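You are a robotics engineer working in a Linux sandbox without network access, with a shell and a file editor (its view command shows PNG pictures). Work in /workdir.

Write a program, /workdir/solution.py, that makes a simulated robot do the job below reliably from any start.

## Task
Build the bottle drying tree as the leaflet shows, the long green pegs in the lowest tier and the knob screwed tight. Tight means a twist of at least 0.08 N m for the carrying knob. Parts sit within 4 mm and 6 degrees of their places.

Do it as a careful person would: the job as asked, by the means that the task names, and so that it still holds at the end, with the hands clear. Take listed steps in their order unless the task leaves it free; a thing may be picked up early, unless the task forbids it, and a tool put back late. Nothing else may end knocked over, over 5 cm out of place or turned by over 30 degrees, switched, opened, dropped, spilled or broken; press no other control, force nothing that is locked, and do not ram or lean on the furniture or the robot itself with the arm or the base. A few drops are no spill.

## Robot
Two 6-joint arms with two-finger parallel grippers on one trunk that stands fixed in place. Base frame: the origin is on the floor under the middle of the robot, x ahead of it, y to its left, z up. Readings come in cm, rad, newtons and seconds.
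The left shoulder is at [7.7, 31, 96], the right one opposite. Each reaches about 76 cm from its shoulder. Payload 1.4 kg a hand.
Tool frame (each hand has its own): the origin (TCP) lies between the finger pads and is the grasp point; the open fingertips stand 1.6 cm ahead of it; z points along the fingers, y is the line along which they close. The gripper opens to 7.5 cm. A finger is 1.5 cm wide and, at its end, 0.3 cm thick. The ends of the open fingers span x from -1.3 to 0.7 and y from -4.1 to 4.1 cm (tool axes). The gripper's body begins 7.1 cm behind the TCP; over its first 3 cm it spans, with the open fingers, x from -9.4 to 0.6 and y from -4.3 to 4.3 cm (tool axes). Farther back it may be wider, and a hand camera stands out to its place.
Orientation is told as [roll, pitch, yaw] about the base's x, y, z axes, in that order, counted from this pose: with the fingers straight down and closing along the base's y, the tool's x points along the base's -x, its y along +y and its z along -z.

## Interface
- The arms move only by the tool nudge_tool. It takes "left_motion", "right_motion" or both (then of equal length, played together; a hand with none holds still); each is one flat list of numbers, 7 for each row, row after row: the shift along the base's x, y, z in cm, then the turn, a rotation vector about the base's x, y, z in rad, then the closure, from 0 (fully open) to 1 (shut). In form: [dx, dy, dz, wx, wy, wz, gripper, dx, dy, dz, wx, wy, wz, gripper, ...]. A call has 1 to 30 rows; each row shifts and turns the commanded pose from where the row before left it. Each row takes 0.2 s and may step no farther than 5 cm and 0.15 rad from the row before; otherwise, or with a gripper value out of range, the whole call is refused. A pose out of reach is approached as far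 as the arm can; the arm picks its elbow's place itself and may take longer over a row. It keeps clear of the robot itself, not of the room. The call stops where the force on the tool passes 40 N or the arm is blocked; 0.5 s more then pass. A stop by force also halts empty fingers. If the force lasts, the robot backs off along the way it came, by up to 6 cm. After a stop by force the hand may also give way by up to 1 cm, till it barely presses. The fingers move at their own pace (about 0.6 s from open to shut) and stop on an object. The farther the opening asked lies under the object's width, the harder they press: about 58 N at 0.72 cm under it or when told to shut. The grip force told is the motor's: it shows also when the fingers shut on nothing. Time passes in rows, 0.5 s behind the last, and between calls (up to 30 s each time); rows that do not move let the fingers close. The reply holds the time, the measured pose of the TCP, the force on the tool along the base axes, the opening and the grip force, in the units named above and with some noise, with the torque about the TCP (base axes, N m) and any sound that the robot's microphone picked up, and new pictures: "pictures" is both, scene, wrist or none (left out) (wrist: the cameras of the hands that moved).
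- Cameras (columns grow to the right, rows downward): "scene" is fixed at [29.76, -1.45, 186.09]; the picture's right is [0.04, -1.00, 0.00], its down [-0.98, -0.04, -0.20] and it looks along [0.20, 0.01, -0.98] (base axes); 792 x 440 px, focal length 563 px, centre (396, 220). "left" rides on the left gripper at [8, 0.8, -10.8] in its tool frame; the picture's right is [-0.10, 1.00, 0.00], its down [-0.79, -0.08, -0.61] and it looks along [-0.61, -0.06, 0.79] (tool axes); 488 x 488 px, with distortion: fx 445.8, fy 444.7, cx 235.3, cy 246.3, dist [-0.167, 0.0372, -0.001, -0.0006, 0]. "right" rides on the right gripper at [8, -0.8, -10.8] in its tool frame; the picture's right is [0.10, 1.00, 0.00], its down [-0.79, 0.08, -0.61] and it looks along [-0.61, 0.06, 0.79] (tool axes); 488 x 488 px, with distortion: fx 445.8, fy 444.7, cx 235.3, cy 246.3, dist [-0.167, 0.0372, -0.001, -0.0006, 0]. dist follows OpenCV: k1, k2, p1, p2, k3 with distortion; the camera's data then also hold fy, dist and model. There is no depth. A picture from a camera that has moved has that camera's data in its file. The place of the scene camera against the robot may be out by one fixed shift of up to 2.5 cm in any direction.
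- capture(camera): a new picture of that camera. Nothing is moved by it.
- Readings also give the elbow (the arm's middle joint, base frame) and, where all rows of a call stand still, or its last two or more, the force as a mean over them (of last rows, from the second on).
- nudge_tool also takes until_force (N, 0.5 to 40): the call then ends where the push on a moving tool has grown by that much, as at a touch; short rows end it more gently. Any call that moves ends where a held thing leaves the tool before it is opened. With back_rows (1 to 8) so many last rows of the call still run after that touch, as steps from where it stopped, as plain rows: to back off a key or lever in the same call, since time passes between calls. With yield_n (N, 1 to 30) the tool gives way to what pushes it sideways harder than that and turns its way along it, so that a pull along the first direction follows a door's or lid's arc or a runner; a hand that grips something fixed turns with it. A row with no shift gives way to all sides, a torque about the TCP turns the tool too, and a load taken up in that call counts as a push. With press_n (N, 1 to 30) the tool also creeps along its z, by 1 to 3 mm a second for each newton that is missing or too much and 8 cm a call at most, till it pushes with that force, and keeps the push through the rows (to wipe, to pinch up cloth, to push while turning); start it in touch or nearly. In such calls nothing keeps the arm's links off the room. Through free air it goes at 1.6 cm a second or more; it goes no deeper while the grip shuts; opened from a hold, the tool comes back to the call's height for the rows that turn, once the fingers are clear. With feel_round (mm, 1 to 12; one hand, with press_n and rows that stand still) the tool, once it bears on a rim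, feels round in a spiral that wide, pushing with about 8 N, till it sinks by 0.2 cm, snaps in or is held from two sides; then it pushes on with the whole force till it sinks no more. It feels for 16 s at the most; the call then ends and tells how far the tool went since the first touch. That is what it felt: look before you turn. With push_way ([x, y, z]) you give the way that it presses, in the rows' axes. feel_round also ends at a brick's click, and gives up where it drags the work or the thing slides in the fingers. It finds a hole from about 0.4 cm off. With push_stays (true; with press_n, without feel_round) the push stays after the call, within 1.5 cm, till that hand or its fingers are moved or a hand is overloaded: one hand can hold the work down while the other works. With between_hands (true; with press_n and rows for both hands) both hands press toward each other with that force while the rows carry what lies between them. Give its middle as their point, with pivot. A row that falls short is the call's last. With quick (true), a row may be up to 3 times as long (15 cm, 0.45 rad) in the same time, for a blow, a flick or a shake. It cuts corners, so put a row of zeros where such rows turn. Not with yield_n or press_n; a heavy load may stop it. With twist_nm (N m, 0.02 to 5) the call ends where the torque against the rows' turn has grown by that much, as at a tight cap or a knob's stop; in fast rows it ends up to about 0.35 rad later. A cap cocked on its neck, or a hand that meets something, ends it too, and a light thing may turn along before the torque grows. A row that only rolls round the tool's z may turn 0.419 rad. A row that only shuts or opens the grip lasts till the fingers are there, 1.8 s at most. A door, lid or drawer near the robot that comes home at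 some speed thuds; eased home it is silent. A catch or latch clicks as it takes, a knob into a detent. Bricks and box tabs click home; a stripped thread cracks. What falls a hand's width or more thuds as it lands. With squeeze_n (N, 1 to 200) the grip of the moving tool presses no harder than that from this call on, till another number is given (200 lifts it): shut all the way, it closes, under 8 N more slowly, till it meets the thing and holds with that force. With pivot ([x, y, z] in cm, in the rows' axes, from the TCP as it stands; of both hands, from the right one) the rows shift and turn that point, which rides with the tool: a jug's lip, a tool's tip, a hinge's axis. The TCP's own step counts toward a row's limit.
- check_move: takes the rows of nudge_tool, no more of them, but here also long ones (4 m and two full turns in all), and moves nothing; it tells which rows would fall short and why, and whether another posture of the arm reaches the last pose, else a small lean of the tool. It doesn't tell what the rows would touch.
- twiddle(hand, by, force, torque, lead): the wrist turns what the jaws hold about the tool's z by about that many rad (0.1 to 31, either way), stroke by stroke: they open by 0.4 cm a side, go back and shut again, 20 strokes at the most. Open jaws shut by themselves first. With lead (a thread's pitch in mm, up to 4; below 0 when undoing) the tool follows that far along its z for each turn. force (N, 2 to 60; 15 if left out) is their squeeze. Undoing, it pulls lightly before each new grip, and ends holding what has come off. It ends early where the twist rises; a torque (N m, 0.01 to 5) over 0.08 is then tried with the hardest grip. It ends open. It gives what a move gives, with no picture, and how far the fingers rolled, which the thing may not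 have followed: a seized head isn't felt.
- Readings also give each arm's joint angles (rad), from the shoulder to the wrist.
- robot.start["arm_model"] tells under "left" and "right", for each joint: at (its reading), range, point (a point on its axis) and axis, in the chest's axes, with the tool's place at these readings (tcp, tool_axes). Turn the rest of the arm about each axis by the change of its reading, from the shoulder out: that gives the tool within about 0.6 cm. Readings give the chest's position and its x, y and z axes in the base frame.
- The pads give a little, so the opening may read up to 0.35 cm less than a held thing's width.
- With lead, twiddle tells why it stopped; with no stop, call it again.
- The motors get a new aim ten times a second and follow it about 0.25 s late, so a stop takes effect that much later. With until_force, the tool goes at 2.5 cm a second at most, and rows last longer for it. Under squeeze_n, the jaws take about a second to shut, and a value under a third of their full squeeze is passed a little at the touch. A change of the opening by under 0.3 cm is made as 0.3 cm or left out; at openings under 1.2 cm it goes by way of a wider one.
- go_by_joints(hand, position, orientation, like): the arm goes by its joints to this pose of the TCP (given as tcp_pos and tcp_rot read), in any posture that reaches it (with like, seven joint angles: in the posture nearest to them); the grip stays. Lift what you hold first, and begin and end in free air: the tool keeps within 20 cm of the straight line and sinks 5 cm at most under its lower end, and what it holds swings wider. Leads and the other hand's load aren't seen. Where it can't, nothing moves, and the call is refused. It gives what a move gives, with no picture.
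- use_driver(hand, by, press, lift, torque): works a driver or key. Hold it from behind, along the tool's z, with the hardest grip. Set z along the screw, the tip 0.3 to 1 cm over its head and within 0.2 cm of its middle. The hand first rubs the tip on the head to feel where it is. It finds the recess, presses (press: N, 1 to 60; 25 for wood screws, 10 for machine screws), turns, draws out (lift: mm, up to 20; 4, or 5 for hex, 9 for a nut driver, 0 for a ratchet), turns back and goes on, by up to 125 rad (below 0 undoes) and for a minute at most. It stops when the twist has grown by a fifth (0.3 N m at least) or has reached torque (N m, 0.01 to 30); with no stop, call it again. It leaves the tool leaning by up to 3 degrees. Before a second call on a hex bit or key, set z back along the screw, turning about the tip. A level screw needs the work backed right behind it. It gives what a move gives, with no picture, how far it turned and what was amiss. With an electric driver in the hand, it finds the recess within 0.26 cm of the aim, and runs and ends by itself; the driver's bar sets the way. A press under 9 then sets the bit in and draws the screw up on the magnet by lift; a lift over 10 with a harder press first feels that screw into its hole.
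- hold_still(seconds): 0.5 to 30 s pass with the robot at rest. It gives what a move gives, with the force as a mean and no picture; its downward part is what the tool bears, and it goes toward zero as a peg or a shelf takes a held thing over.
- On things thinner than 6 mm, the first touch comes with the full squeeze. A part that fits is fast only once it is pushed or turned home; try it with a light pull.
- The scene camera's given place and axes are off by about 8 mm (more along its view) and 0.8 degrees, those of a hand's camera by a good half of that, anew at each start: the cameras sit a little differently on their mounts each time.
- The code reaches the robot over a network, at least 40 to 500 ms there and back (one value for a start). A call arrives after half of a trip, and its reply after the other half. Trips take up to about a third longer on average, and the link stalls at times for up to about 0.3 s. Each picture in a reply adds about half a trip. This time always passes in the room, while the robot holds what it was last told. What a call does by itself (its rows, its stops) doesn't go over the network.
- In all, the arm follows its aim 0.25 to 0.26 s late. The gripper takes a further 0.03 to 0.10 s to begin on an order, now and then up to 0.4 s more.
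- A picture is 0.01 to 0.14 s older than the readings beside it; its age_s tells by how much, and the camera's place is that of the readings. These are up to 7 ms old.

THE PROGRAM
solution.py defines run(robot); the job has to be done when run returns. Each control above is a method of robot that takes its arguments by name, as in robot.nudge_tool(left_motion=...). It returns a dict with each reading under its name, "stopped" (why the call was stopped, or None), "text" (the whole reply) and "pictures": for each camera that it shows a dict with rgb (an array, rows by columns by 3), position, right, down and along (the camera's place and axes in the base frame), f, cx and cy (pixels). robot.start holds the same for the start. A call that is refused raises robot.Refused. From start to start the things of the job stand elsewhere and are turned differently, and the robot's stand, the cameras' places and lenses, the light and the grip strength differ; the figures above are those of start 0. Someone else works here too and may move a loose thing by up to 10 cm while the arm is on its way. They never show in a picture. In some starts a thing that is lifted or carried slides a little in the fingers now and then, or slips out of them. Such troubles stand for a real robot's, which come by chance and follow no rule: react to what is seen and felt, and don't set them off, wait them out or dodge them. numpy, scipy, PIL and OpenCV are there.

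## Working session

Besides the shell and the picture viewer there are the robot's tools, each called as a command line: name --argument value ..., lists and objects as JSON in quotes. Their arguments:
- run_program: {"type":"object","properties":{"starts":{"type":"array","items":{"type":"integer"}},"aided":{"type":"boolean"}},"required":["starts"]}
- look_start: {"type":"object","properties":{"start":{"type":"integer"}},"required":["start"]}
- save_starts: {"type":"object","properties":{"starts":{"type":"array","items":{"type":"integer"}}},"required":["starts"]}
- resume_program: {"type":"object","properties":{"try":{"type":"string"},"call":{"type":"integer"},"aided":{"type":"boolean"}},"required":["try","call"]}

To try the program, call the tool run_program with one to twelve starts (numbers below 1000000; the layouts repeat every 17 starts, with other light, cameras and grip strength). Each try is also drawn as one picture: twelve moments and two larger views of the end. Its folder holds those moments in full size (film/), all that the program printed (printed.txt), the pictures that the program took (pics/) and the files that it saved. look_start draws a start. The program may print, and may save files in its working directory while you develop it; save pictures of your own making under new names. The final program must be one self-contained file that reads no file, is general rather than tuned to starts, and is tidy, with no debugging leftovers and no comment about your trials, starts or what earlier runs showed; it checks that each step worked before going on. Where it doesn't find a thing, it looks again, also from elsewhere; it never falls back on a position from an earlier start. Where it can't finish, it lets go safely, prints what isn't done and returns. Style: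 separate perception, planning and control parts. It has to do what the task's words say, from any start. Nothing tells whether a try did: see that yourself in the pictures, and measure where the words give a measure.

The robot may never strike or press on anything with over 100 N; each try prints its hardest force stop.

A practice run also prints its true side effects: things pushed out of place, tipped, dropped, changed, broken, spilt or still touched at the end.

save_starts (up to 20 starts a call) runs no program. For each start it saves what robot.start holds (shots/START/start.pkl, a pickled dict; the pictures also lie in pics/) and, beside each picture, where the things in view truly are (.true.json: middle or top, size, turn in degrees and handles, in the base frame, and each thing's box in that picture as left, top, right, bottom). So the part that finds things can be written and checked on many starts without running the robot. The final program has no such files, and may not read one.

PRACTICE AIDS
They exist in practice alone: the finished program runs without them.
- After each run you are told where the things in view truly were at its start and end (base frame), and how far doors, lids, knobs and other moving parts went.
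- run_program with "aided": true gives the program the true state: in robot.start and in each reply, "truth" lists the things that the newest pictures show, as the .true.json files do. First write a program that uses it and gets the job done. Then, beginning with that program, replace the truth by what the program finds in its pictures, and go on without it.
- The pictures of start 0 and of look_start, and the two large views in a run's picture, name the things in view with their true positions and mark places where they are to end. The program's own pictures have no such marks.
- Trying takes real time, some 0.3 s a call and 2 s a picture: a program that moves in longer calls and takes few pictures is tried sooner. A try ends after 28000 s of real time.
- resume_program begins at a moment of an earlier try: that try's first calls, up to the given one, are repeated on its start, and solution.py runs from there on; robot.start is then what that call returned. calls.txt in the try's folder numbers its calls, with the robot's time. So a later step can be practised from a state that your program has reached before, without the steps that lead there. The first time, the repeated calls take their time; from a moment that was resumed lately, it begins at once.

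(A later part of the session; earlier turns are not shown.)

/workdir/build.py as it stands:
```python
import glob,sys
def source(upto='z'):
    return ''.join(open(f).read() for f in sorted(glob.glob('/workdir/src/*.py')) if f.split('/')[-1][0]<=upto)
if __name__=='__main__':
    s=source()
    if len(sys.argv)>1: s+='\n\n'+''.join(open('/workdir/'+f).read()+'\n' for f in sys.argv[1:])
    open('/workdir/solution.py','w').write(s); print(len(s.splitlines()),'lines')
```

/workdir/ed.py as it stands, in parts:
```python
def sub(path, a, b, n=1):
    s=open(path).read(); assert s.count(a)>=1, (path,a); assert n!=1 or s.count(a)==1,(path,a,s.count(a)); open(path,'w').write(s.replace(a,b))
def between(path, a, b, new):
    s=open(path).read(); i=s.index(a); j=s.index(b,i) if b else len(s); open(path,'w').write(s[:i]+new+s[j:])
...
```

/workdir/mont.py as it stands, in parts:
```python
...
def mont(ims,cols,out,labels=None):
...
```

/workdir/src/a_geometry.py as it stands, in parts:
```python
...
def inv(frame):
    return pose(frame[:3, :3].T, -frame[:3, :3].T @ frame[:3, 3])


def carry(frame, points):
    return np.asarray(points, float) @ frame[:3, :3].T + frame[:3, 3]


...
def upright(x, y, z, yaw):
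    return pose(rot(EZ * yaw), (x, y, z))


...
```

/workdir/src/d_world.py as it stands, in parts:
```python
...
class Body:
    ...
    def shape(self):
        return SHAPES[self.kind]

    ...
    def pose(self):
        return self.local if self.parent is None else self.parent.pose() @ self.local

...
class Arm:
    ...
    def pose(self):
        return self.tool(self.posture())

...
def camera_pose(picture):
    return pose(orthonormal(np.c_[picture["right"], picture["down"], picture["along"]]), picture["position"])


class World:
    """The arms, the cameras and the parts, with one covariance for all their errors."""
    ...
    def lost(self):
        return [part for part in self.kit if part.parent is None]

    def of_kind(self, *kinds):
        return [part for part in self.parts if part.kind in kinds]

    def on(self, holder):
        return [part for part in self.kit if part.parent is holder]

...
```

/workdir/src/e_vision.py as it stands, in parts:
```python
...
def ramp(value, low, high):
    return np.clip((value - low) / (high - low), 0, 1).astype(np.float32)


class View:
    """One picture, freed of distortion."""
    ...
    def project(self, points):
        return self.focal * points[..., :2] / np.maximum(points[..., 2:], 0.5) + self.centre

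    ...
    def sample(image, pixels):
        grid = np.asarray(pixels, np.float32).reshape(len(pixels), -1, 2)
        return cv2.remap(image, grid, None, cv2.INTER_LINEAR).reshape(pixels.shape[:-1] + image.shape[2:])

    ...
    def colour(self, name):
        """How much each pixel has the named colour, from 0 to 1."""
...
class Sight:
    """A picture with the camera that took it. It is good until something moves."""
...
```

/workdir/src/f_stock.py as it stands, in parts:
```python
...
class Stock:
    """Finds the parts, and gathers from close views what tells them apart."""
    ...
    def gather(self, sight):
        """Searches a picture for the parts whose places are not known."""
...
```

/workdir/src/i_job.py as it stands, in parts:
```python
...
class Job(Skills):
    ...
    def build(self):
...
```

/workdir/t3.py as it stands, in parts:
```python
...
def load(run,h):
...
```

```bash
cd /workdir && ls runs/018_start25 runs/018_start25/pics | head -40; cat ov.py mont.py summ.py; ls shots/0 shots/0/pics; grep -v ' ok  sh\|BAD sh0.[01]' runs/018_start25/log.txt | head -40
```

```text
runs/018_start25:
calls.txt
ck
film
film.png
leads.txt
log.txt
ov
pics
printed.txt
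solution.py
truth.txt

runs/018_start25/pics:
000_left.json
000_left.png
000_right.json
000_right.png
000_scene.json
000_scene.png
004_scene.json
004_scene.png
007_left.json
007_left.png
010_left.json
010_left.png
013_left.json
013_left.png
016_left.json
016_left.png
019_left.json
019_left.png
021_left.json
021_left.png
024_left.json
024_left.png
029_right.json
029_right.png
032_right.json
032_right.png
import sys,pickle,cv2,numpy as np
from mont import mont
def one(run,c,k=1,only=None,marks=True):
    im=cv2.imread(f'{run}/ov/{c:03d}.jpg'); M=pickle.load(open(f'{run}/ov/{c:03d}.pkl','rb')); hand=im.shape[0]==im.shape[1]
    im=(255*(im/255.)**0.75).astype(np.uint8); im=cv2.resize(im,None,fx=k,fy=k,interpolation=cv2.INTER_CUBIC); U=[]
    for n,ok,uv in M:
        if only and any(o in n for o in only): U.append(uv)
        for p in uv if marks else (): cv2.circle(im,tuple((((p+0.5)*k-0.5)*16).astype(int)),10 if k<2 else 14,(0,255,0) if ok else (255,128,0),-1,cv2.LINE_AA,4)
    if U:
        U=np.vstack(U); a=np.maximum((U.min(0)-15)*k,0).astype(int); b=((U.max(0)+15)*k).astype(int); im=im[a[1]:b[1],a[0]:b[0]]
    return im[::-1,::-1].copy() if hand else im
if __name__=='__main__':
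    import glob
    run=glob.glob('runs/'+sys.argv[1]+'*')[0]; k=float(sys.argv[2]); only=[a for a in sys.argv[3:] if not a.isdigit() and a!='-']; cs=[int(a) for a in sys.argv[3:] if a.isdigit()]
    ims=[one(run,c,k,only,'-' not in sys.argv) for c in cs]; mont(ims,max(1,min(len(ims),1650//max(i.shape[1] for i in ims))),'v/a.png',cs)
import cv2,sys,numpy as np
def mont(ims,cols,out,labels=None):
    h=max(i.shape[0] for i in ims); w=max(i.shape[1] for i in ims)
    rows=(len(ims)+cols-1)//cols
    M=np.zeros((rows*h,cols*w,3),np.uint8)
    for k,i in enumerate(ims):
        y,x=k//cols*h,k%cols*w
        M[y:y+i.shape[0],x:x+i.shape[1]]=i
        if labels: cv2.putText(M,str(labels[k]),(x+4,y+16),0,0.5,(0,255,255),1)
    cv2.imwrite(out,M)
if __name__=='__main__':
    fs=sys.argv[3:]
    ims=[cv2.imread(f) for f in fs]
    ims=[i[::-1,::-1].copy() if 'scene' not in f and 'film' not in f else i for i,f in zip(ims,fs)]
    mont(ims,int(sys.argv[2]),sys.argv[1],[f.split('/')[-1] for f in fs])
import sys,glob,re,numpy as np
for R in sorted(glob.glob('runs/'+sys.argv[1]+'*')):
    L=open(R+'/log.txt').read().split('\n'); g=lambda t:[l for l in L if l.startswith(t)]
    E=g('ENTER'); S=g('SCREW')
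    print('##',R,'seated',len(g('SEATED')),'unseen',sum('False' in l for l in g('SEATED')),'retries',sum(l.split()[2]!='0' for l in E),'strokes',len(S),'moves',len(g('MOVE')),g('== CHECK')[-1][3:] if g('== CHECK') else '')
    for l in L:
        if l.startswith(('TROUBLE','TEXT','ASTRAY','LOSE','FETCH','STRAY')) or (l.startswith('INSPECTED') and '[]' not in l): print('   ',l[:170])
    for l in S[-2:]: print('   ',l[:100])
    F=[np.array(l.split('[')[1].strip(']').split(),float) for l in g('FINAL')]
    if F: print('    final',len(F),np.abs(F).max(0).round(1))
shots/0:
pics
start.pkl

shots/0/pics:
000_left.json
000_left.png
000_left.true.json
000_right.json
000_right.png
000_right.true.json
000_scene.json
000_scene.png
000_scene.true.json
ADOPT 3 bare_dish0 [66.4 -4.4  0. ] 0
ADOPT 3 rack1 [ 48.4 -30.4   0. ] 84
ADOPT 3 bare_tier15 [ 69.2 -26.8   0. ] 60
ADOPT 3 bare_tier16 [60.8 18.   0. ] 0
ADOPT 3 bare_tier17 [75.2 32.8  0. ] 0
ADOPT 3 knob18 [ 60.  -41.6   0. ] 0
   c13 rack1        BAD sh0.85 q0.98 t0.03 s1.9 mm[-0.4 -0.6 -1.9] deg[-0.2  0.1  0. ]
ADOPT 45 rack8 [ 31.2 -54.8   0. ] -84
   c48 rack8        BAD sh0.79 q0.22 t0.51 s5.9 mm[-1.2 -5.5 -2.4] deg[ 0.6  0.2 -0.3]
   c50 rack8        BAD sh0.92 q0.46 t0.23 s23.2 mm[13.6 -0.7 -0.8] deg[0.2 0.6 1.2]
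LOSE 51 rack8 [ 30.44 -54.88  73.88]
TROUBLE 51 not found: rack
== CHECKPOINT 51 trouble t=156.4 cpu=11
ADOPT 58 rack8 [ 31.2 -54.8   0. ] -84
   c61 rack8        BAD sh0.77 q0.27 t0.51 s7.0 mm[-0.7 -5.9 -3.2] deg[ 0.6  0.3 -0.3]
   c63 rack8        BAD sh0.91 q0.42 t0.22 s26.7 mm[14.4  0.1 -0.9] deg[0.  0.5 1.3]
LOSE 64 rack8 [ 30.47 -54.82  73.89]
TROUBLE 64 not found: rack
== CHECKPOINT 64 trouble t=192.0 cpu=13
ADOPT 71 rack8 [ 30.8 -54.4   0. ] -84
   c74 rack8        BAD sh0.76 q0.29 t0.45 s6.1 mm[-1.8 -4.9 -2.6] deg[ 0.5  0.1 -0.3]
   c76 rack8        BAD sh0.92 q0.44 t0.22 s27.3 mm[14.4 -0.   0.2] deg[0.2 0.6 1.3]
LOSE 77 rack8 [ 30.42 -54.73  73.89]
TROUBLE 77 not found: rack
== CHECKPOINT 77 trouble t=228.0 cpu=16
ADOPT 84 rack8 [ 30.8 -54.4   0. ] -96
   c87 rack8        BAD sh0.77 q0.26 t0.49 s6.4 mm[-0.8 -5.5 -3. ] deg[ 0.6  0.2 -0.3]
   c89 rack8        BAD sh0.92 q0.48 t0.23 s27.0 mm[14.1 -0.3 -0.2] deg[0.2 0.5 1.3]
LOSE 90 rack8 [ 30.43 -54.89  73.9 ]
TROUBLE 90 not found: rack
== CHECKPOINT 90 trouble t=263.6 cpu=19
ADOPT 97 rack8 [ 30.8 -54.4   0. ] -84
   c100 rack8        BAD sh0.79 q0.25 t0.51 s7.2 mm[-0.1 -6.1 -2.5] deg[ 0.7  0.4 -0.3]
   c102 rack8        BAD sh0.92 q0.45 t0.22 s28.9 mm[14.2 -1.  -1. ] deg[0.2 0.4 1.3]
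LOSE 103 rack8 [ 30.46 -54.82  73.9 ]
TROUBLE 103 not found: rack
== CHECKPOINT 103 trouble t=298.4 cpu=21
ADOPT 110 rack8 [ 30.8 -54.4   0. ] -84
   c113 rack8        BAD sh0.77 q0.25 t0.45 s5.6 mm[-1.2 -4.8 -2.6] deg[ 0.5  0.2 -0.3]
   c115 rack8        BAD sh0.92 q0.28 t0.10 s8.0 mm[ 7.4  0.  -0.4] deg[-0.1 -0.1  0.8]
```

save_starts --starts '[25,100,101,102,103,104,105,106,107,108,109,110,111,112,113,114,115,116,117,118]'

```text
shots/25: start.pkl, pics/000_scene.true.json, pics/000_right.true.json, pics/000_left.true.json
shots/100: start.pkl, pics/000_scene.true.json, pics/000_right.true.json, pics/000_left.true.json
shots/101: start.pkl, pics/000_scene.true.json, pics/000_right.true.json, pics/000_left.true.json
shots/102: start.pkl, pics/000_scene.true.json, pics/000_right.true.json, pics/000_left.true.json
shots/103: start.pkl, pics/000_scene.true.json, pics/000_right.true.json, pics/000_left.true.json
shots/104: start.pkl, pics/000_scene.true.json, pics/000_right.true.json, pics/000_left.true.json
shots/105: start.pkl, pics/000_scene.true.json, pics/000_right.true.json, pics/000_left.true.json
shots/106: start.pkl, pics/000_scene.true.json, pics/000_right.true.json, pics/000_left.true.json
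shots/107: start.pkl, pics/000_scene.true.json, pics/000_right.true.json, pics/000_left.true.json
shots/108: start.pkl, pics/000_scene.true.json, pics/000_right.true.json, pics/000_left.true.json
shots/109: start.pkl, pics/000_scene.true.json, pics/000_right.true.json, pics/000_left.true.json
shots/110: start.pkl, pics/000_scene.true.json, pics/000_right.true.json, pics/000_left.true.json
shots/111: start.pkl, pics/000_scene.true.json, pics/000_right.true.json, pics/000_left.true.json
shots/112: start.pkl, pics/000_scene.true.json, pics/000_right.true.json, pics/000_left.true.json
shots/113: start.pkl, pics/000_scene.true.json, pics/000_right.true.json, pics/000_left.true.json
shots/114: start.pkl, pics/000_scene.true.json, pics/000_right.true.json, pics/000_left.true.json
shots/115: start.pkl, pics/000_scene.true.json, pics/000_right.true.json, pics/000_left.true.json
shots/116: start.pkl, pics/000_scene.true.json, pics/000_right.true.json, pics/000_left.true.json
shots/117: start.pkl, pics/000_scene.true.json, pics/000_right.true.json, pics/000_left.true.json
shots/118: start.pkl, pics/000_scene.true.json, pics/000_right.true.json, pics/000_left.true.json
```

save_starts --starts '[119,120,121,122,123,124,125,126,127,128,129,130,131,132,133,134,135,136,137,138]'

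```text
shots/119: start.pkl, pics/000_scene.true.json, pics/000_right.true.json, pics/000_left.true.json
shots/120: start.pkl, pics/000_scene.true.json, pics/000_right.true.json, pics/000_left.true.json
shots/121: start.pkl, pics/000_scene.true.json, pics/000_right.true.json, pics/000_left.true.json
shots/122: start.pkl, pics/000_scene.true.json, pics/000_right.true.json, pics/000_left.true.json
shots/123: start.pkl, pics/000_scene.true.json, pics/000_right.true.json, pics/000_left.true.json
shots/124: start.pkl, pics/000_scene.true.json, pics/000_right.true.json, pics/000_left.true.json
shots/125: start.pkl, pics/000_scene.true.json, pics/000_right.true.json, pics/000_left.true.json
shots/126: start.pkl, pics/000_scene.true.json, pics/000_right.true.json, pics/000_left.true.json
shots/127: start.pkl, pics/000_scene.true.json, pics/000_right.true.json, pics/000_left.true.json
shots/128: start.pkl, pics/000_scene.true.json, pics/000_right.true.json, pics/000_left.true.json
shots/129: start.pkl, pics/000_scene.true.json, pics/000_right.true.json, pics/000_left.true.json
shots/130: start.pkl, pics/000_scene.true.json, pics/000_right.true.json, pics/000_left.true.json
shots/131: start.pkl, pics/000_scene.true.json, pics/000_right.true.json, pics/000_left.true.json
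shots/132: start.pkl, pics/000_scene.true.json, pics/000_right.true.json, pics/000_left.true.json
shots/133: start.pkl, pics/000_scene.true.json, pics/000_right.true.json, pics/000_left.true.json
shots/134: start.pkl, pics/000_scene.true.json, pics/000_right.true.json, pics/000_left.true.json
shots/135: start.pkl, pics/000_scene.true.json, pics/000_right.true.json, pics/000_left.true.json
shots/136: start.pkl, pics/000_scene.true.json, pics/000_right.true.json, pics/000_left.true.json
shots/137: start.pkl, pics/000_scene.true.json, pics/000_right.true.json, pics/000_left.true.json
shots/138: start.pkl, pics/000_scene.true.json, pics/000_right.true.json, pics/000_left.true.json
```

save_starts --starts '[139,140,141,142,143,144,145,146,147,148,149,150,151,152,153,154,155,156,157,158]'

```text
shots/139: start.pkl, pics/000_scene.true.json, pics/000_right.true.json, pics/000_left.true.json
shots/140: start.pkl, pics/000_scene.true.json, pics/000_right.true.json, pics/000_left.true.json
shots/141: start.pkl, pics/000_scene.true.json, pics/000_right.true.json, pics/000_left.true.json
shots/142: start.pkl, pics/000_scene.true.json, pics/000_right.true.json, pics/000_left.true.json
shots/143: start.pkl, pics/000_scene.true.json, pics/000_right.true.json, pics/000_left.true.json
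shots/144: start.pkl, pics/000_scene.true.json, pics/000_right.true.json, pics/000_left.true.json
shots/145: start.pkl, pics/000_scene.true.json, pics/000_right.true.json, pics/000_left.true.json
shots/146: start.pkl, pics/000_scene.true.json, pics/000_right.true.json, pics/000_left.true.json
shots/147: start.pkl, pics/000_scene.true.json, pics/000_right.true.json, pics/000_left.true.json
shots/148: start.pkl, pics/000_scene.true.json, pics/000_right.true.json, pics/000_left.true.json
shots/149: start.pkl, pics/000_scene.true.json, pics/000_right.true.json, pics/000_left.true.json
shots/150: start.pkl, pics/000_scene.true.json, pics/000_right.true.json, pics/000_left.true.json
shots/151: start.pkl, pics/000_scene.true.json, pics/000_right.true.json, pics/000_left.true.json
shots/152: start.pkl, pics/000_scene.true.json, pics/000_right.true.json, pics/000_left.true.json
shots/153: start.pkl, pics/000_scene.true.json, pics/000_right.true.json, pics/000_left.true.json
shots/154: start.pkl, pics/000_scene.true.json, pics/000_right.true.json, pics/000_left.true.json
shots/155: start.pkl, pics/000_scene.true.json, pics/000_right.true.json, pics/000_left.true.json
shots/156: start.pkl, pics/000_scene.true.json, pics/000_right.true.json, pics/000_left.true.json
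shots/157: start.pkl, pics/000_scene.true.json, pics/000_right.true.json, pics/000_left.true.json
shots/158: start.pkl, pics/000_scene.true.json, pics/000_right.true.json, pics/000_left.true.json
```

```bash
cd /workdir && python3 -c "
import json
t=json.load(open('shots/25/pics/000_scene.true.json'))
print(json.dumps(t)[:3000])
"; cat t20.py | head -40
```

```text
{"time_s": 0.0, "things": [{"name": "drip dish", "centre": [64.5, -4.4, 76.7], "size": [24.4, 24.4, 5.5], "yaw": -175.0, "tilt": 0, "foot_top_z": [74.0, 79.5], "box": [323, 121, 423, 217]}, {"name": "tree tier", "centre": [59.7, 17.2, 78.7], "size": [10.1, 10.1, 9.5], "yaw": -89.0, "tilt": 0, "foot_top_z": [74.0, 83.5], "box": [267, 182, 309, 222]}, {"name": "long bottle peg", "centre": [48.9, -35.2, 81.3], "size": [1.2, 1.2, 13.0], "yaw": -101.0, "tilt": 0, "foot_top_z": [74.8, 87.8], "box": [508, 194, 522, 210]}, {"name": "long bottle peg", "centre": [49.7, -30.7, 81.3], "size": [1.2, 1.2, 13.0], "yaw": -101.0, "tilt": 0, "foot_top_z": [74.8, 87.8], "box": [489, 193, 501, 210]}, {"name": "long bottle peg", "centre": [49.7, 24.9, 81.3], "size": [1.2, 1.2, 13.0], "yaw": -90.0, "tilt": 0, "foot_top_z": [74.8, 87.8], "box": [249, 237, 265, 251]}, {"name": "long bottle peg", "centre": [49.6, 20.3, 81.3], "size": [1.2, 1.2, 13.0], "yaw": -90.0, "tilt": 0, "foot_top_z": [74.8, 87.8], "box": [270, 234, 284, 248]}, {"name": "tree tier", "centre": [73.7, 31.8, 78.7], "size": [10.1, 10.1, 9.5], "yaw": -5.0, "tilt": 0, "foot_top_z": [74.0, 83.5], "box": [200, 138, 241, 177]}, {"name": "short bottle peg", "centre": [44.1, -34.3, 79.5], "size": [1.2, 1.2, 9.5], "yaw": -101.0, "tilt": 0, "foot_top_z": [74.8, 84.3], "box": [508, 218, 519, 230]}, {"name": "short bottle peg", "centre": [45.0, -29.8, 79.5], "size": [1.2, 1.2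, 9.5], "yaw": -101.0, "tilt": 0, "foot_top_z": [74.8, 84.3], "box": [489, 218, 499, 229]}, {"name": "short bottle peg", "centre": [45.9, -25.3, 79.5], "size": [1.2, 1.2, 9.5], "yaw": -101.0, "tilt": 0, "foot_top_z": [74.8, 84.3], "box": [470, 218, 479, 229]}, {"name": "short bottle peg", "centre": [50.6, -26.2, 79.5], "size": [1.2, 1.2, 9.5], "yaw": -101.0, "tilt": 0, "foot_top_z": [74.8, 84.3], "box": [469, 197, 479, 210]}, {"name": "top tier", "centre": [67.8, -27.2, 78.4], "size": [10.1, 10.1, 8.9], "yaw": -28.0, "tilt": 0, "foot_top_z": [74.0, 82.9], "box": [442, 121, 482, 158]}, {"name": "short bottle peg", "centre": [44.8, 15.7, 79.5], "size": [1.2, 1.2, 9.5], "yaw": -90.0, "tilt": 0, "foot_top_z": [74.8, 84.3], "box": [296, 254, 306, 264]}, {"name": "short bottle peg", "centre": [44.8, 20.3, 79.5], "size": [1.2, 1.2, 9.5], "yaw": -90.0, "tilt": 0, "foot_top_z": [74.8, 84.3], "box": [275, 257, 287, 267]}, {"name": "short bottle peg", "centre": [44.9, 24.9, 79.5], "size": [1.2, 1.2, 9.5], "yaw": -90.0, "tilt": 0, "foot_top_z": [74.8, 84.3], "box": [255, 261, 267, 271]}, {"name": "short bottle peg", "centre": [49.6, 15.7, 79.5], "size": [1.2, 1.2, 9.5], "yaw": -90.0, "tilt": 0, "foot_top_z": [74.8, 84.3], "box": [293, 233, 303, 244]}]}
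import build, json
exec(build.source('z')); exec(open('hooks.py').read())
job=restore('runs/012_start11/ck/509.pkl'); w=job.world
import glob
def pic(f):
    d=json.load(open(f[:-4]+'.json')); d['rgb']=cv2.imread(f)[:,:,::-1]; return d
fs=sorted(glob.glob('runs/012_start11/pics/*.png'))[-5:]; print(fs)
knob=w.of_kind('knob')[0]
for f in fs[-2:]:
    side=f.split('_')[-1][:-4]; s=Sight(w,w.arms[side].camera,pic(f))
    e,_,sp=w.relation(s.camera,knob)
    for name,vals in (('KNOB_RADIUS',(2.12,2.15,2.18,2.21)),('KNOB_HEIGHT',(3.3,3.35,3.4,3.45,3.5)),('KNOB_CHAMFER',(0.25,0.3,0.35,0.4)),('KNOB_STEM',(1.5,1.55,1.6,1.65)),('KNOB_STEM_RADIUS',(1.15,1.18,1.2,1.23))):
        old=globals()[name]; r=[]
        for v in vals:
            globals()[name]=v; fit=Fit(s.view,knob_shape(),e,sp+spread_of(.1,.1,.02,.02),s.blockers(s.camera.pose(),[knob])); r.append((v,round(fit.quality,2)))
        globals()[name]=old; print(side,name,r,round(fit.tint,2))
```

```bash
cd /workdir && cat > t30.py <<'E'
import build, json, pickle, glob
exec(build.source('z'))
np.set_printoptions(precision=2,suppress=True,linewidth=170)
def racks(t):
    P=np.array([x['centre'][:2] for x in t['things'] if 'peg' in x['name']]); Y=[x['yaw'] for x in t['things'] if 'peg' in x['name']]
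    out=[]
    for s in (1,-1):
        m=P[:,1]*s>0
        if m.sum()==6: out.append(upright(*P[m].mean(0),74,np.radians(np.array(Y)[m][0])))
    return out
if __name__=='__main__':
  rows=[]
  for d in sorted(glob.glob('shots/*'),key=lambda d:int(d.split('/')[1])):
    st=pickle.load(open(d+'/start.pkl','rb')); t=json.load(open(d+'/pics/000_scene.true.json'))
    v=View(st['pictures']['scene']); C=camera_pose(st['pictures']['scene'])
    for R in racks(t):
        pts=carry(R,[(x,y,3.2) for x in (-6,-2.3,2.3,6) for y in (-3,0,3)])
        px=v.project(carry(inv(C),pts)); c=np.median(v.sample(v.smooth,px),0); top=c.max()+6
        tb=np.median(v.sample(v.smooth,v.project(carry(inv(C),np.array([(x,y,74.) for x in range(40,80,4) for y in range(-40,40,4)])))),0)
        rows.append((np.median(v.sample(v.colour('wood'),px)),d,c,tb,(c[0]-c[2])/top,(c[0]-c[1:].max())/top))
  for r in sorted(rows,key=lambda r:r[0])[:22]+rows[:6]: print('%.2f %-10s'%r[:2],r[2].round(),r[3].round(),'rb %.2f red %.2f'%r[4:])
  print(np.percentile([r[4] for r in rows],[0,5,50,95,100]),np.percentile([r[5] for r in rows],[0,5,50,95,100]))
E
python3 t30.py
```

```text
0.00 shots/13   [169. 153. 121.] [157. 149. 142.] rb 0.27 red 0.09
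0.00 shots/102  [146. 144. 122.] [139. 148. 154.] rb 0.15 red 0.01
0.00 shots/113  [167. 150. 124.] [140. 141. 137.] rb 0.25 red 0.10
0.00 shots/118  [145. 143. 119.] [161. 157. 152.] rb 0.18 red 0.01
0.00 shots/124  [228. 220. 191.] [198. 180. 172.] rb 0.16 red 0.04
0.00 shots/131  [55. 56. 54.] [128. 120. 114.] rb 0.01 red -0.01
0.00 shots/136  [155. 153. 135.] [150. 152. 150.] rb 0.12 red 0.02
0.01 shots/149  [142. 129. 104.] [129. 121. 105.] rb 0.26 red 0.09
0.01 shots/151  [155. 133. 107.] [152. 148. 136.] rb 0.30 red 0.13
0.01 shots/102  [130. 125. 120.] [139. 148. 154.] rb 0.07 red 0.03
0.01 shots/3    [126. 115.  99.] [109. 101.  98.] rb 0.21 red 0.08
0.02 shots/7    [153. 142. 123.] [142. 126. 117.] rb 0.19 red 0.07
0.03 shots/140  [190. 155. 127.] [152. 152. 146.] rb 0.32 red 0.18
0.03 shots/126  [164. 147. 126.] [147. 143. 146.] rb 0.22 red 0.10
0.03 shots/25   [252. 228. 188.] [187. 174. 167.] rb 0.25 red 0.10
0.03 shots/122  [254. 233. 175.] [202. 173. 152.] rb 0.30 red 0.08
0.04 shots/111  [199. 162. 118.] [160. 129. 115.] rb 0.39 red 0.18
0.05 shots/13   [203. 168. 134.] [157. 149. 142.] rb 0.33 red 0.17
0.05 shots/157  [164. 141. 110.] [127. 132. 122.] rb 0.31 red 0.13
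0.17 shots/9    [137. 114.  91.] [116. 110. 101.] rb 0.32 red 0.16
0.18 shots/157  [150. 145. 117.] [127. 132. 122.] rb 0.21 red 0.03
0.18 shots/105  [173. 156. 124.] [153. 149. 143.] rb 0.27 red 0.09
1.00 shots/0    [205. 168. 140.] [149. 134. 129.] rb 0.31 red 0.18
0.93 shots/0    [169. 139. 109.] [149. 134. 129.] rb 0.34 red 0.17
1.00 shots/1    [178. 148. 112.] [138. 132. 121.] rb 0.36 red 0.16
0.97 shots/1    [181. 146. 112.] [138. 132. 121.] rb 0.37 red 0.19
0.96 shots/2    [204. 166. 133.] [148. 134. 131.] rb 0.34 red 0.18
1.00 shots/2    [163. 127. 105.] [148. 134. 131.] rb 0.34 red 0.21
[0.01 0.18 0.35 0.43 0.45] [-0.02  0.04  0.17  0.23  0.26]
```

```bash
cd /workdir && cat > t31.py <<'E'
import build, json, pickle, glob, sys, time
exec(build.source('z'))
from t30 import racks
np.set_printoptions(precision=2,suppress=True,linewidth=170)
for d in sorted(glob.glob('shots/*'),key=lambda d:int(d.split('/')[1]))[int(sys.argv[1])::2]:
    st=pickle.load(open(d+'/start.pkl','rb')); t=json.load(open(d+'/pics/000_scene.true.json'))
    w=World(st); s=Sight(w,w.scene_camera,st['pictures']['scene']); k=Stock(w)
    F={}
    old=Sight.search
    def search(self,shape,stances,*a,**kw):
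        r=old(self,shape,stances,*a,**kw); F.setdefault(shape.colour+str(int(shape.girth)),[]).append([round(x[0],2) for x in r]); return r
    Sight.search=search; k.gather(s); Sight.search=old
    T={'rack':[R[:2,3] for R in racks(t)],'bare dish':[x['centre'][:2] for x in t['things'] if 'dish' in x['name']],'bare tier':[x['centre'][:2] for x in t['things'] if 'tier' in x['name']]}
    bad=[(p.kind,p.pose()[:2,3].round().tolist()) for p in w.on(w.table) if p.kind in T and min([np.linalg.norm(p.pose()[:2,3]-q) for q in T[p.kind]]+[99])>5]
    tints=[round(s.fits[p].tint,2) for p in w.of_kind('rack')]
    if bad or w.lost() or min(tints+[1])<0.7 or '-v' in sys.argv: print(d,int(d.split('/')[1])%17,'lost',[p.kind for p in w.lost()],'bad',bad,'tints',tints,F.get('wood9'),F.get('black4'),flush=True)
E
export OMP_NUM_THREADS=1; (python3 t31.py 0 > v/o0.txt &  python3 t31.py 1 > v/o1.txt; wait); cat v/o0.txt v/o1.txt
```

```text
shots/4 4 lost ['bare dish'] bad [] tints [0.88, 0.77] [[1.63, 1.44, 1.27], [1.45, 1.26]] [[1.73]]
shots/12 12 lost [] bad [] tints [0.98, 0.58] [[1.76, 1.54], [1.54]] [[1.7]]
shots/102 0 lost ['rack', 'rack'] bad [] tints [] [[], []] [[1.7]]
shots/106 4 lost ['bare dish'] bad [] tints [1.0, 0.99] [[1.59, 1.56], [1.55]] [[1.63]]
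shots/118 16 lost ['bare tier'] bad [] tints [0.84, 0.99] [[1.68, 1.45], [1.45]] [[1.59]]
shots/122 3 lost ['rack'] bad [] tints [0.97] [[1.72], []] [[1.7, 1.33]]
shots/124 5 lost ['rack'] bad [] tints [0.64] [[1.66], []] [[1.62]]
shots/126 7 lost ['rack'] bad [] tints [0.79] [[1.43], []] [[1.69]]
shots/140 4 lost ['rack', 'bare tier'] bad [] tints [0.98] [[1.68], []] [[1.66]]
shots/13 13 lost ['bare tier'] bad [] tints [1.0, 1.0] [[1.81, 1.73], [1.73]] [[1.69]]
shots/25 8 lost ['rack'] bad [] tints [0.63] [[1.57], []] [[1.7]]
shots/105 3 lost ['rack'] bad [] tints [0.86] [[1.67], []] [[1.67]]
shots/111 9 lost ['rack', 'bare tier'] bad [] tints [1.0] [[1.73], []] [[1.75]]
shots/115 13 lost ['bare tier'] bad [] tints [1.0, 0.97] [[1.78, 1.68], [1.69]] [[1.69]]
shots/129 10 lost ['bare dish'] bad [] tints [0.86, 1.0] [[1.73, 1.53, 1.33], [1.56, 1.35]] [[1.63]]
shots/131 12 lost ['rack'] bad [] tints [1.0] [[1.64], []] [[1.69, 1.33]]
shots/135 16 lost ['bare dish'] bad [] tints [0.99, 0.93] [[1.75, 1.65], [1.65]] [[1.73]]
shots/139 3 lost ['bare tier'] bad [] tints [1.0, 1.0] [[1.67, 1.47], [1.48]] [[1.72]]
shots/143 7 lost ['bare dish', 'rack', 'rack', 'bare tier', 'bare tier', 'bare tier', 'knob'] bad [] tints [] [[], []] [[]]
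shots/145 9 lost ['knob'] bad [] tints [0.93, 1.0] [[1.68, 1.63], [1.63]] [[]]
shots/157 4 lost ['bare tier', 'knob'] bad [] tints [0.52, 0.44] [[1.49, 1.47], [1.46]] [[]]
```

```bash
cd /workdir && python3 - <<'E'
import cv2
from mont import mont
L=[102,143,122,124,145,157,131,111]
mont([cv2.imread(f'shots/{k}/pics/000_scene.png')[60:350,130:660] for k in L],3,'v/a.png',L)
E
```

```text
(no output)
```

View /workdir/v/a.png

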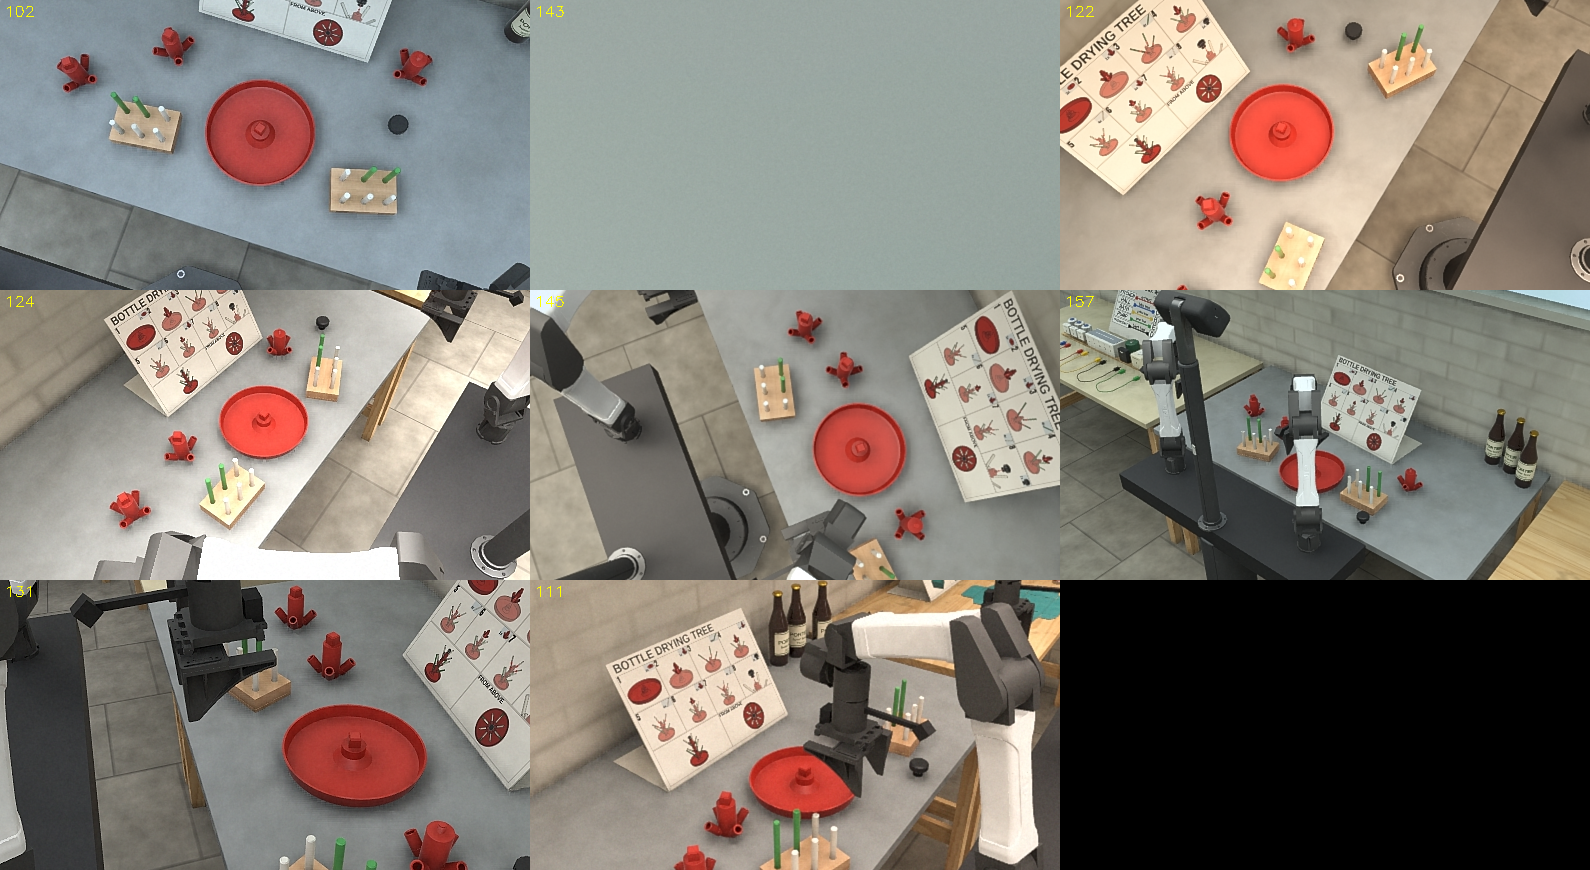

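```bash
cd /workdir && python3 - <<'E'
import cv2,pickle,glob,numpy as np
from mont import mont
np.set_printoptions(precision=2,suppress=True)
ims=[];L=[]
for d in sorted(glob.glob('shots/*'),key=lambda d:int(d.split('/')[1])):
    st=pickle.load(open(d+'/start.pkl','rb')); p=st['pictures']['scene']
    if d[6:] in('143','157','111','4','106','129','135'): print(d,np.array(p['position']),np.array(p['along']),p['f'],p['rgb'].shape)
    ims.append(cv2.resize(p['rgb'][:,:,::-1],(198,110),interpolation=cv2.INTER_AREA)); L.append(d[6:])
mont(ims,8,'v/a.png',L)
E
```

```text
shots/4 [  7.47 -58.63 194.24] [ 0.27  0.47 -0.84] 604.4 (440, 792, 3)
shots/106 [ 24.99  -8.9  181.45] [ 0.2   0.13 -0.97] 457.9 (440, 792, 3)
shots/111 [ -1.79  98.21 155.94] [ 0.47 -0.7  -0.54] 604.4 (440, 792, 3)
shots/129 [  -2.66 -124.55  194.67] [ 0.32  0.69 -0.64] 604.4 (440, 792, 3)
shots/135 [-14.5   48.67 192.54] [ 0.49 -0.35 -0.8 ] 604.4 (440, 792, 3)
shots/143 [ -0.2  -81.91 229.78] [ 0.3   0.47 -0.83] 604.4 (440, 792, 3)
shots/157 [ -92.45 -114.68  212.88] [ 0.64  0.5  -0.58] 604.4 (440, 792, 3)
```

View /workdir/v/a.png

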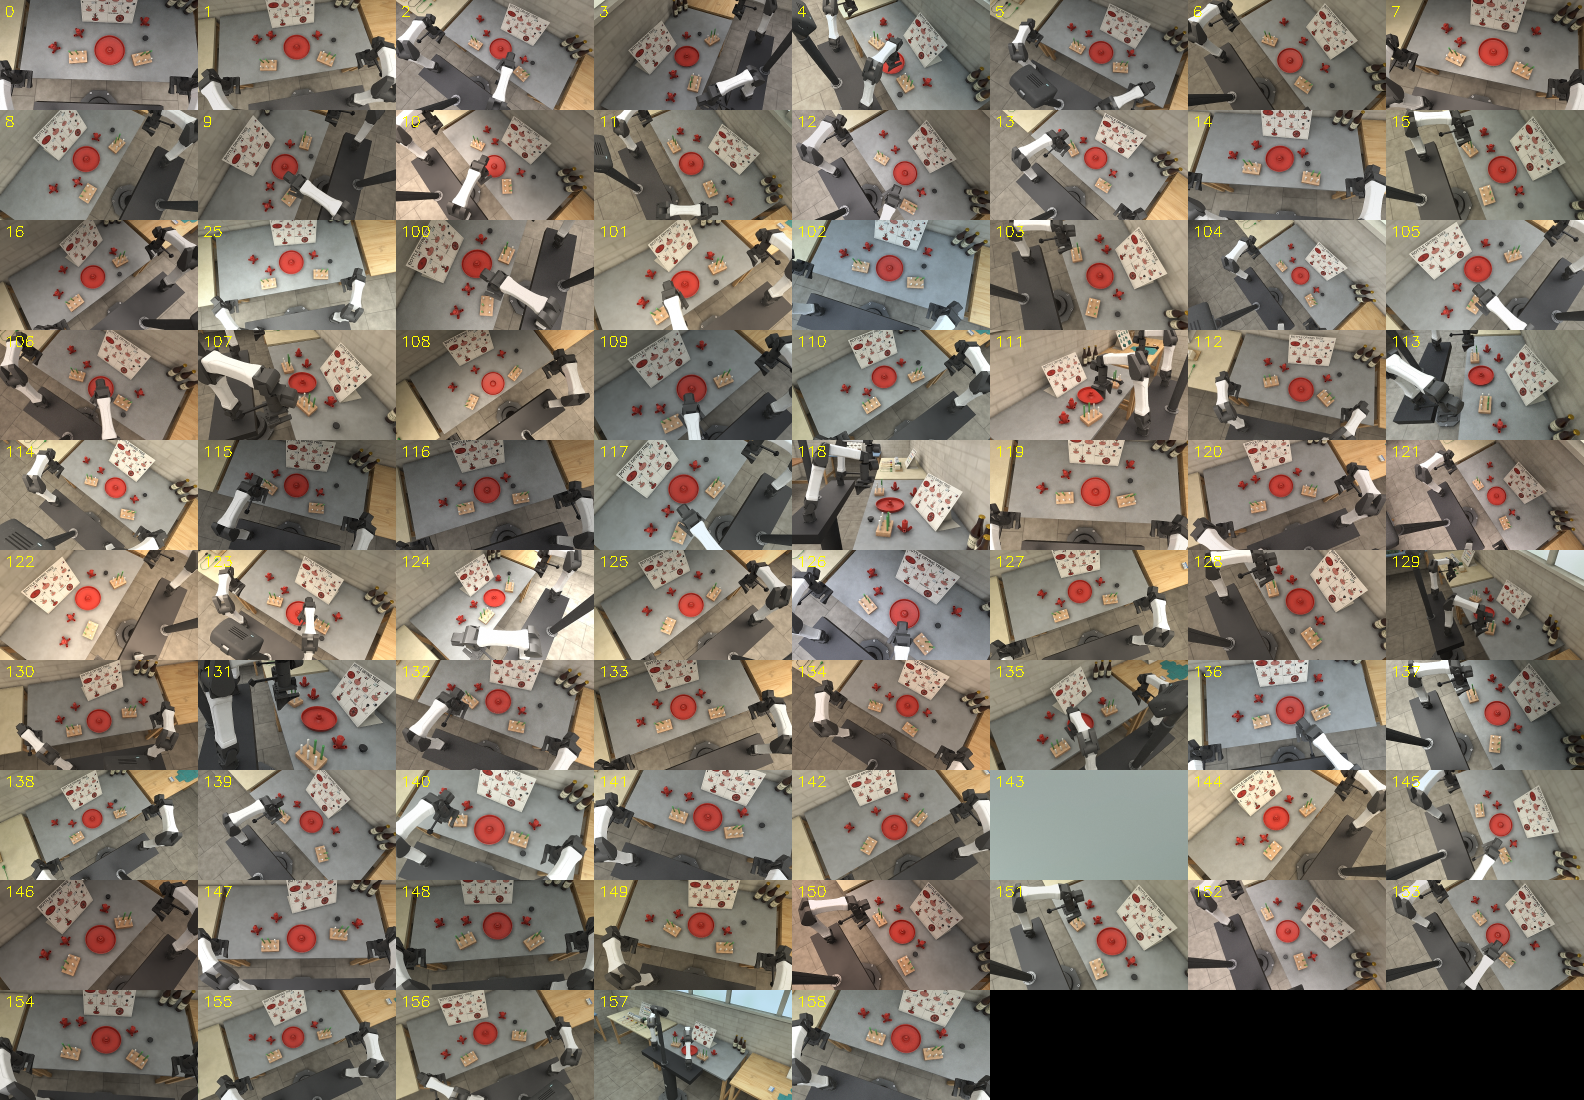

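```bash
cd /workdir && cat ed.py && cp -r src old/src3 && python3 - <<'E'
from ed import *
between('src/e_vision.py','''        if not self._colours:
''','''        return self._colours[name]
''','''        if not self._colours:
            some = self.smooth[::4, ::4].reshape(-1, 3) + 6
            greys = np.r_[some[some.min(1) > 0.62 * some.max(1)], np.ones((1, 3))]
            cast = np.median(greys / greys.mean(1, keepdims=True), 0).astype(np.float32)
            r, g, b = np.moveaxis(self.smooth / cast, 2, 0)
            top = np.maximum(np.maximum(r, g), b) + 6
            red, pale = (r - np.maximum(g, b)) / top, ramp(np.minimum(np.minimum(r, g), b) / top, 0.6, 0.78)
            around = cv2.medianBlur(cv2.resize(self.rgb.max(2), None, fx=0.125, fy=0.125), 21)
            light = top / np.maximum(cv2.resize(around, top.shape[::-1]) + 6.0, 0.7 * np.percentile(top[::4, ::4], 70))
            self._colours = {"red": ramp(red, 0.27, 0.47),
                             "green": ramp((g - (r + 2 * b) / 3) / top, 0.14, 0.26) * ramp((g - r) / top, 0.05, 0.13),
                             "wood": ramp((g - b) / (g + 6), 0.05, 0.11) * ramp(red, 0.36, 0.26) * ramp(red, -0.14, -0.08),
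                             "black": ramp(light, 0.72, 0.55) * ramp(red, 0.3, 0.15) * ramp(g - b, 22, 12),
                             "white": pale * ramp(light, 0.5, 1.3)}
''')
E
cat > t32.py <<'E'
import build, json, pickle, glob, sys
exec(build.source('z'))
from mont import mont
def pic(f):
    d=json.load(open(f[:-4]+'.json')); d['rgb']=cv2.imread(f)[:,:,::-1]; return d
if __name__=='__main__':
    ims=[]
    for a in sys.argv[2:]:
        f=a if a.endswith('png') else f'shots/{a}/pics/000_scene.png'
        v=View(pic(f)); m=np.dstack([v.colour(c) for c in sys.argv[1].split(',')][::-1])*255
        im=v.rgb[:,:,::-1]
        if 'scene' in f: im,m=im[60:350,180:600],m[60:350,180:600]
        else: im,m=[cv2.resize(x[::-1,::-1],(290,290),interpolation=cv2.INTER_AREA) for x in (im,m)]
        ims.append(np.hstack([im,m.astype(np.uint8)]))
    mont(ims,2 if ims[0].shape[1]>600 else 3,'v/a.png',[a[-22:] for a in sys.argv[2:]])
E
python3 t32.py wood,green,red 102 122 124 25 157 126 105 140
```

```text
def sub(path, a, b, n=1):
    s=open(path).read(); assert s.count(a)>=1, (path,a); assert n!=1 or s.count(a)==1,(path,a,s.count(a)); open(path,'w').write(s.replace(a,b))
def between(path, a, b, new):
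    s=open(path).read(); i=s.index(a); j=s.index(b,i) if b else len(s); open(path,'w').write(s[:i]+new+s[j:])
J='src/i_job.py'
```

View /workdir/v/a.png

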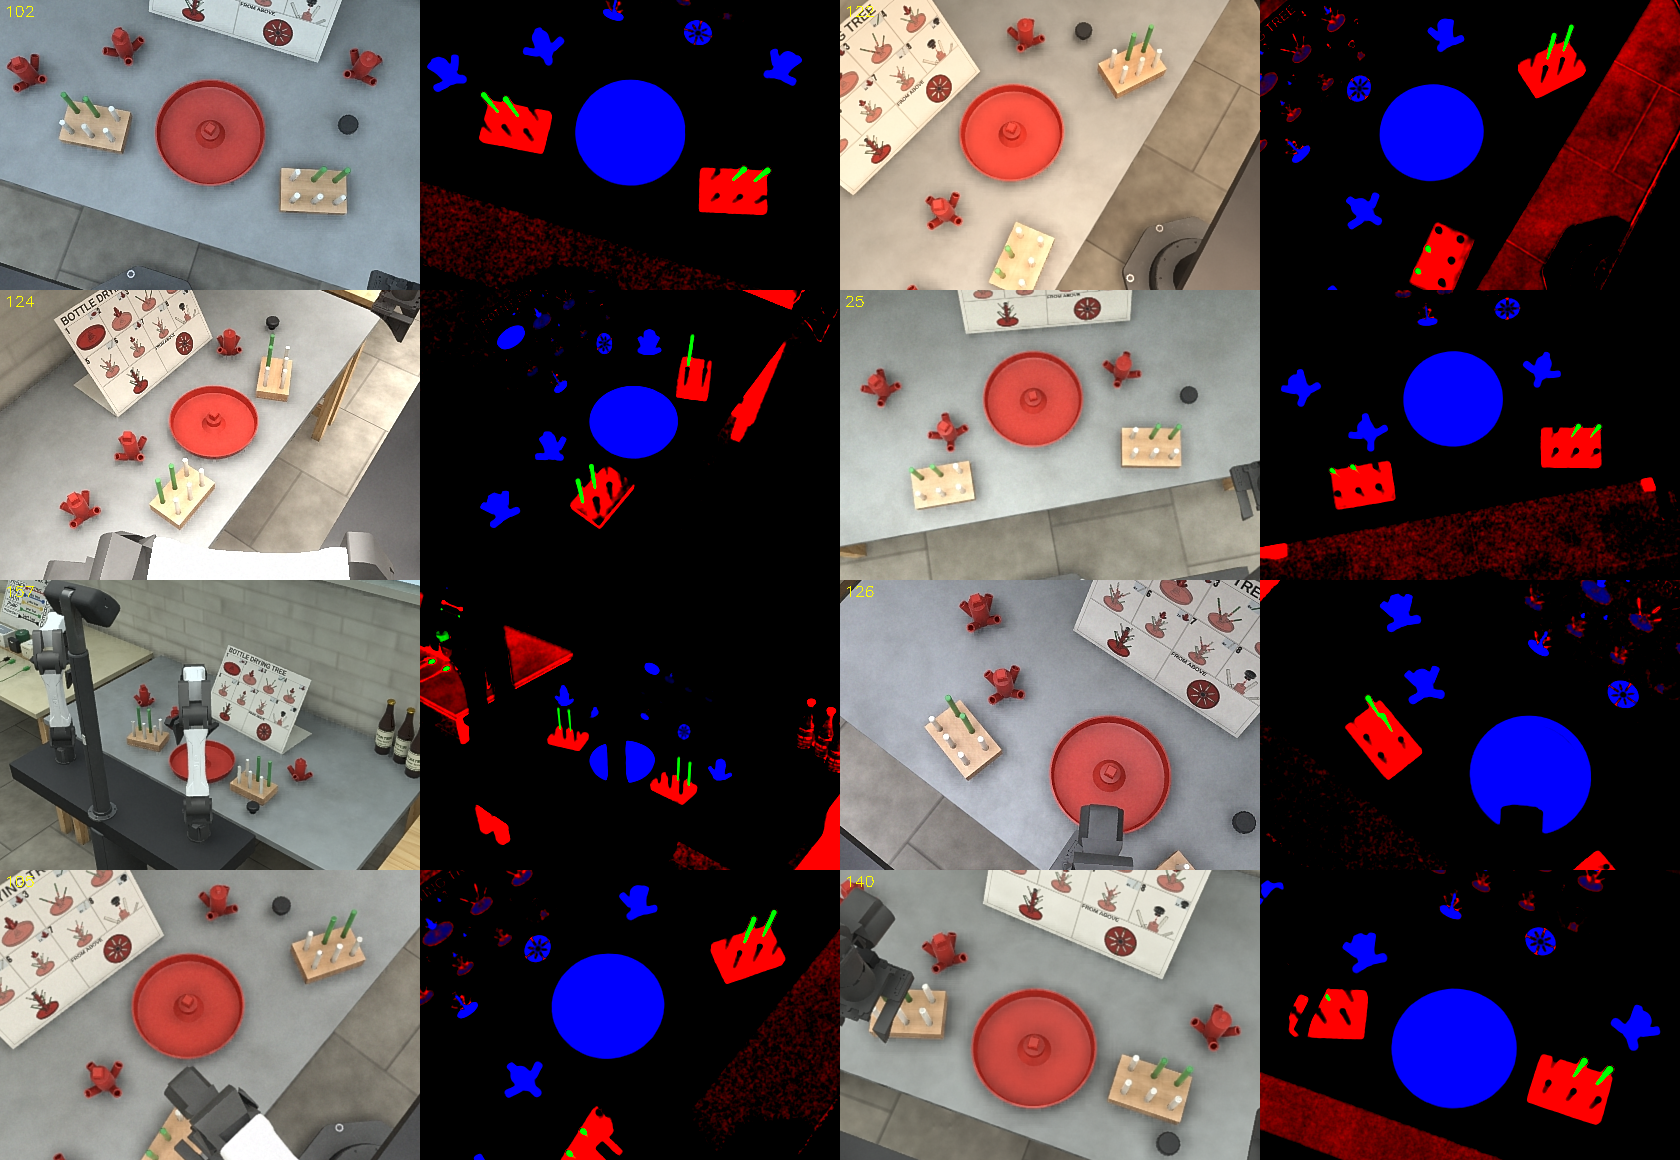

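```bash
cd /workdir && python3 - <<'E'
from ed import *
sub('src/e_vision.py','ramp((g - b) / (g + 6), 0.05, 0.11)','ramp((g - b) / (g + 6), 0.065, 0.115)')
E
export OMP_NUM_THREADS=1; (python3 t31.py 0 > v/o0.txt &  python3 t31.py 1 > v/o1.txt; wait); cat v/o0.txt v/o1.txt; python3 t32.py wood,green,white runs/018_start25/pics/0{13,16,19,21,24,29}_*t.png runs/018_start26/pics/0{13,16,19}_*t.png 2>&1 | tail -1
```

```text
shots/4 4 lost ['bare dish'] bad [] tints [1.0, 0.99] [[1.73, 1.71, 1.33], [1.7, 1.34]] [[1.71]]
shots/106 4 lost ['bare dish'] bad [] tints [1.0, 0.98] [[1.59, 1.57], [1.56]] [[1.55]]
shots/118 16 lost ['bare tier'] bad [] tints [0.88, 1.0] [[1.72, 1.48], [1.48]] [[1.61]]
shots/124 5 lost [] bad [] tints [1.0, 0.39] [[1.75, 1.56], [1.56]] [[1.6]]
shots/140 4 lost ['rack', 'bare tier'] bad [] tints [1.0] [[1.76], []] [[1.64]]
shots/152 16 lost ['knob'] bad [] tints [1.0, 0.92] [[1.82, 1.72], [1.72]] [[]]
shots/13 13 lost ['bare tier'] bad [] tints [1.0, 1.0] [[1.84, 1.78], [1.77]] [[1.69]]
shots/105 3 lost ['rack'] bad [] tints [0.99] [[1.76], []] [[1.67]]
shots/111 9 lost ['bare tier'] bad [('rack', [23.0, 3.0])] tints [1.0, 0.72] [[1.72, 1.32], [1.32]] [[1.75]]
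shots/115 13 lost ['bare tier'] bad [] tints [1.0, 1.0] [[1.84, 1.77], [1.77]] [[1.69]]
shots/129 10 lost ['bare dish'] bad [] tints [0.79, 0.89] [[1.66, 1.65, 1.34], [1.64, 1.38]] [[1.64]]
shots/131 12 lost [] bad [] tints [0.91, 0.67] [[1.7, 1.27], [1.28]] [[1.72, 1.32]]
shots/135 16 lost ['bare dish'] bad [] tints [1.0, 1.0] [[1.8, 1.71], [1.72]] [[1.73]]
shots/139 3 lost ['bare tier'] bad [] tints [1.0, 0.98] [[1.7, 1.52], [1.52]] [[1.71]]
shots/143 7 lost ['bare dish', 'rack', 'rack', 'bare tier', 'bare tier', 'bare tier', 'knob'] bad [] tints [] [[], []] [[]]
shots/145 9 lost ['knob'] bad [] tints [1.0, 1.0] [[1.78, 1.71], [1.72]] [[]]
shots/157 4 lost ['bare tier', 'knob'] bad [] tints [0.83, 0.8] [[1.66, 1.61], [1.6]] [[]]
FileNotFoundError: [Errno 2] No such file or directory: 'runs/018_start26/pics/013_*t.json'
```

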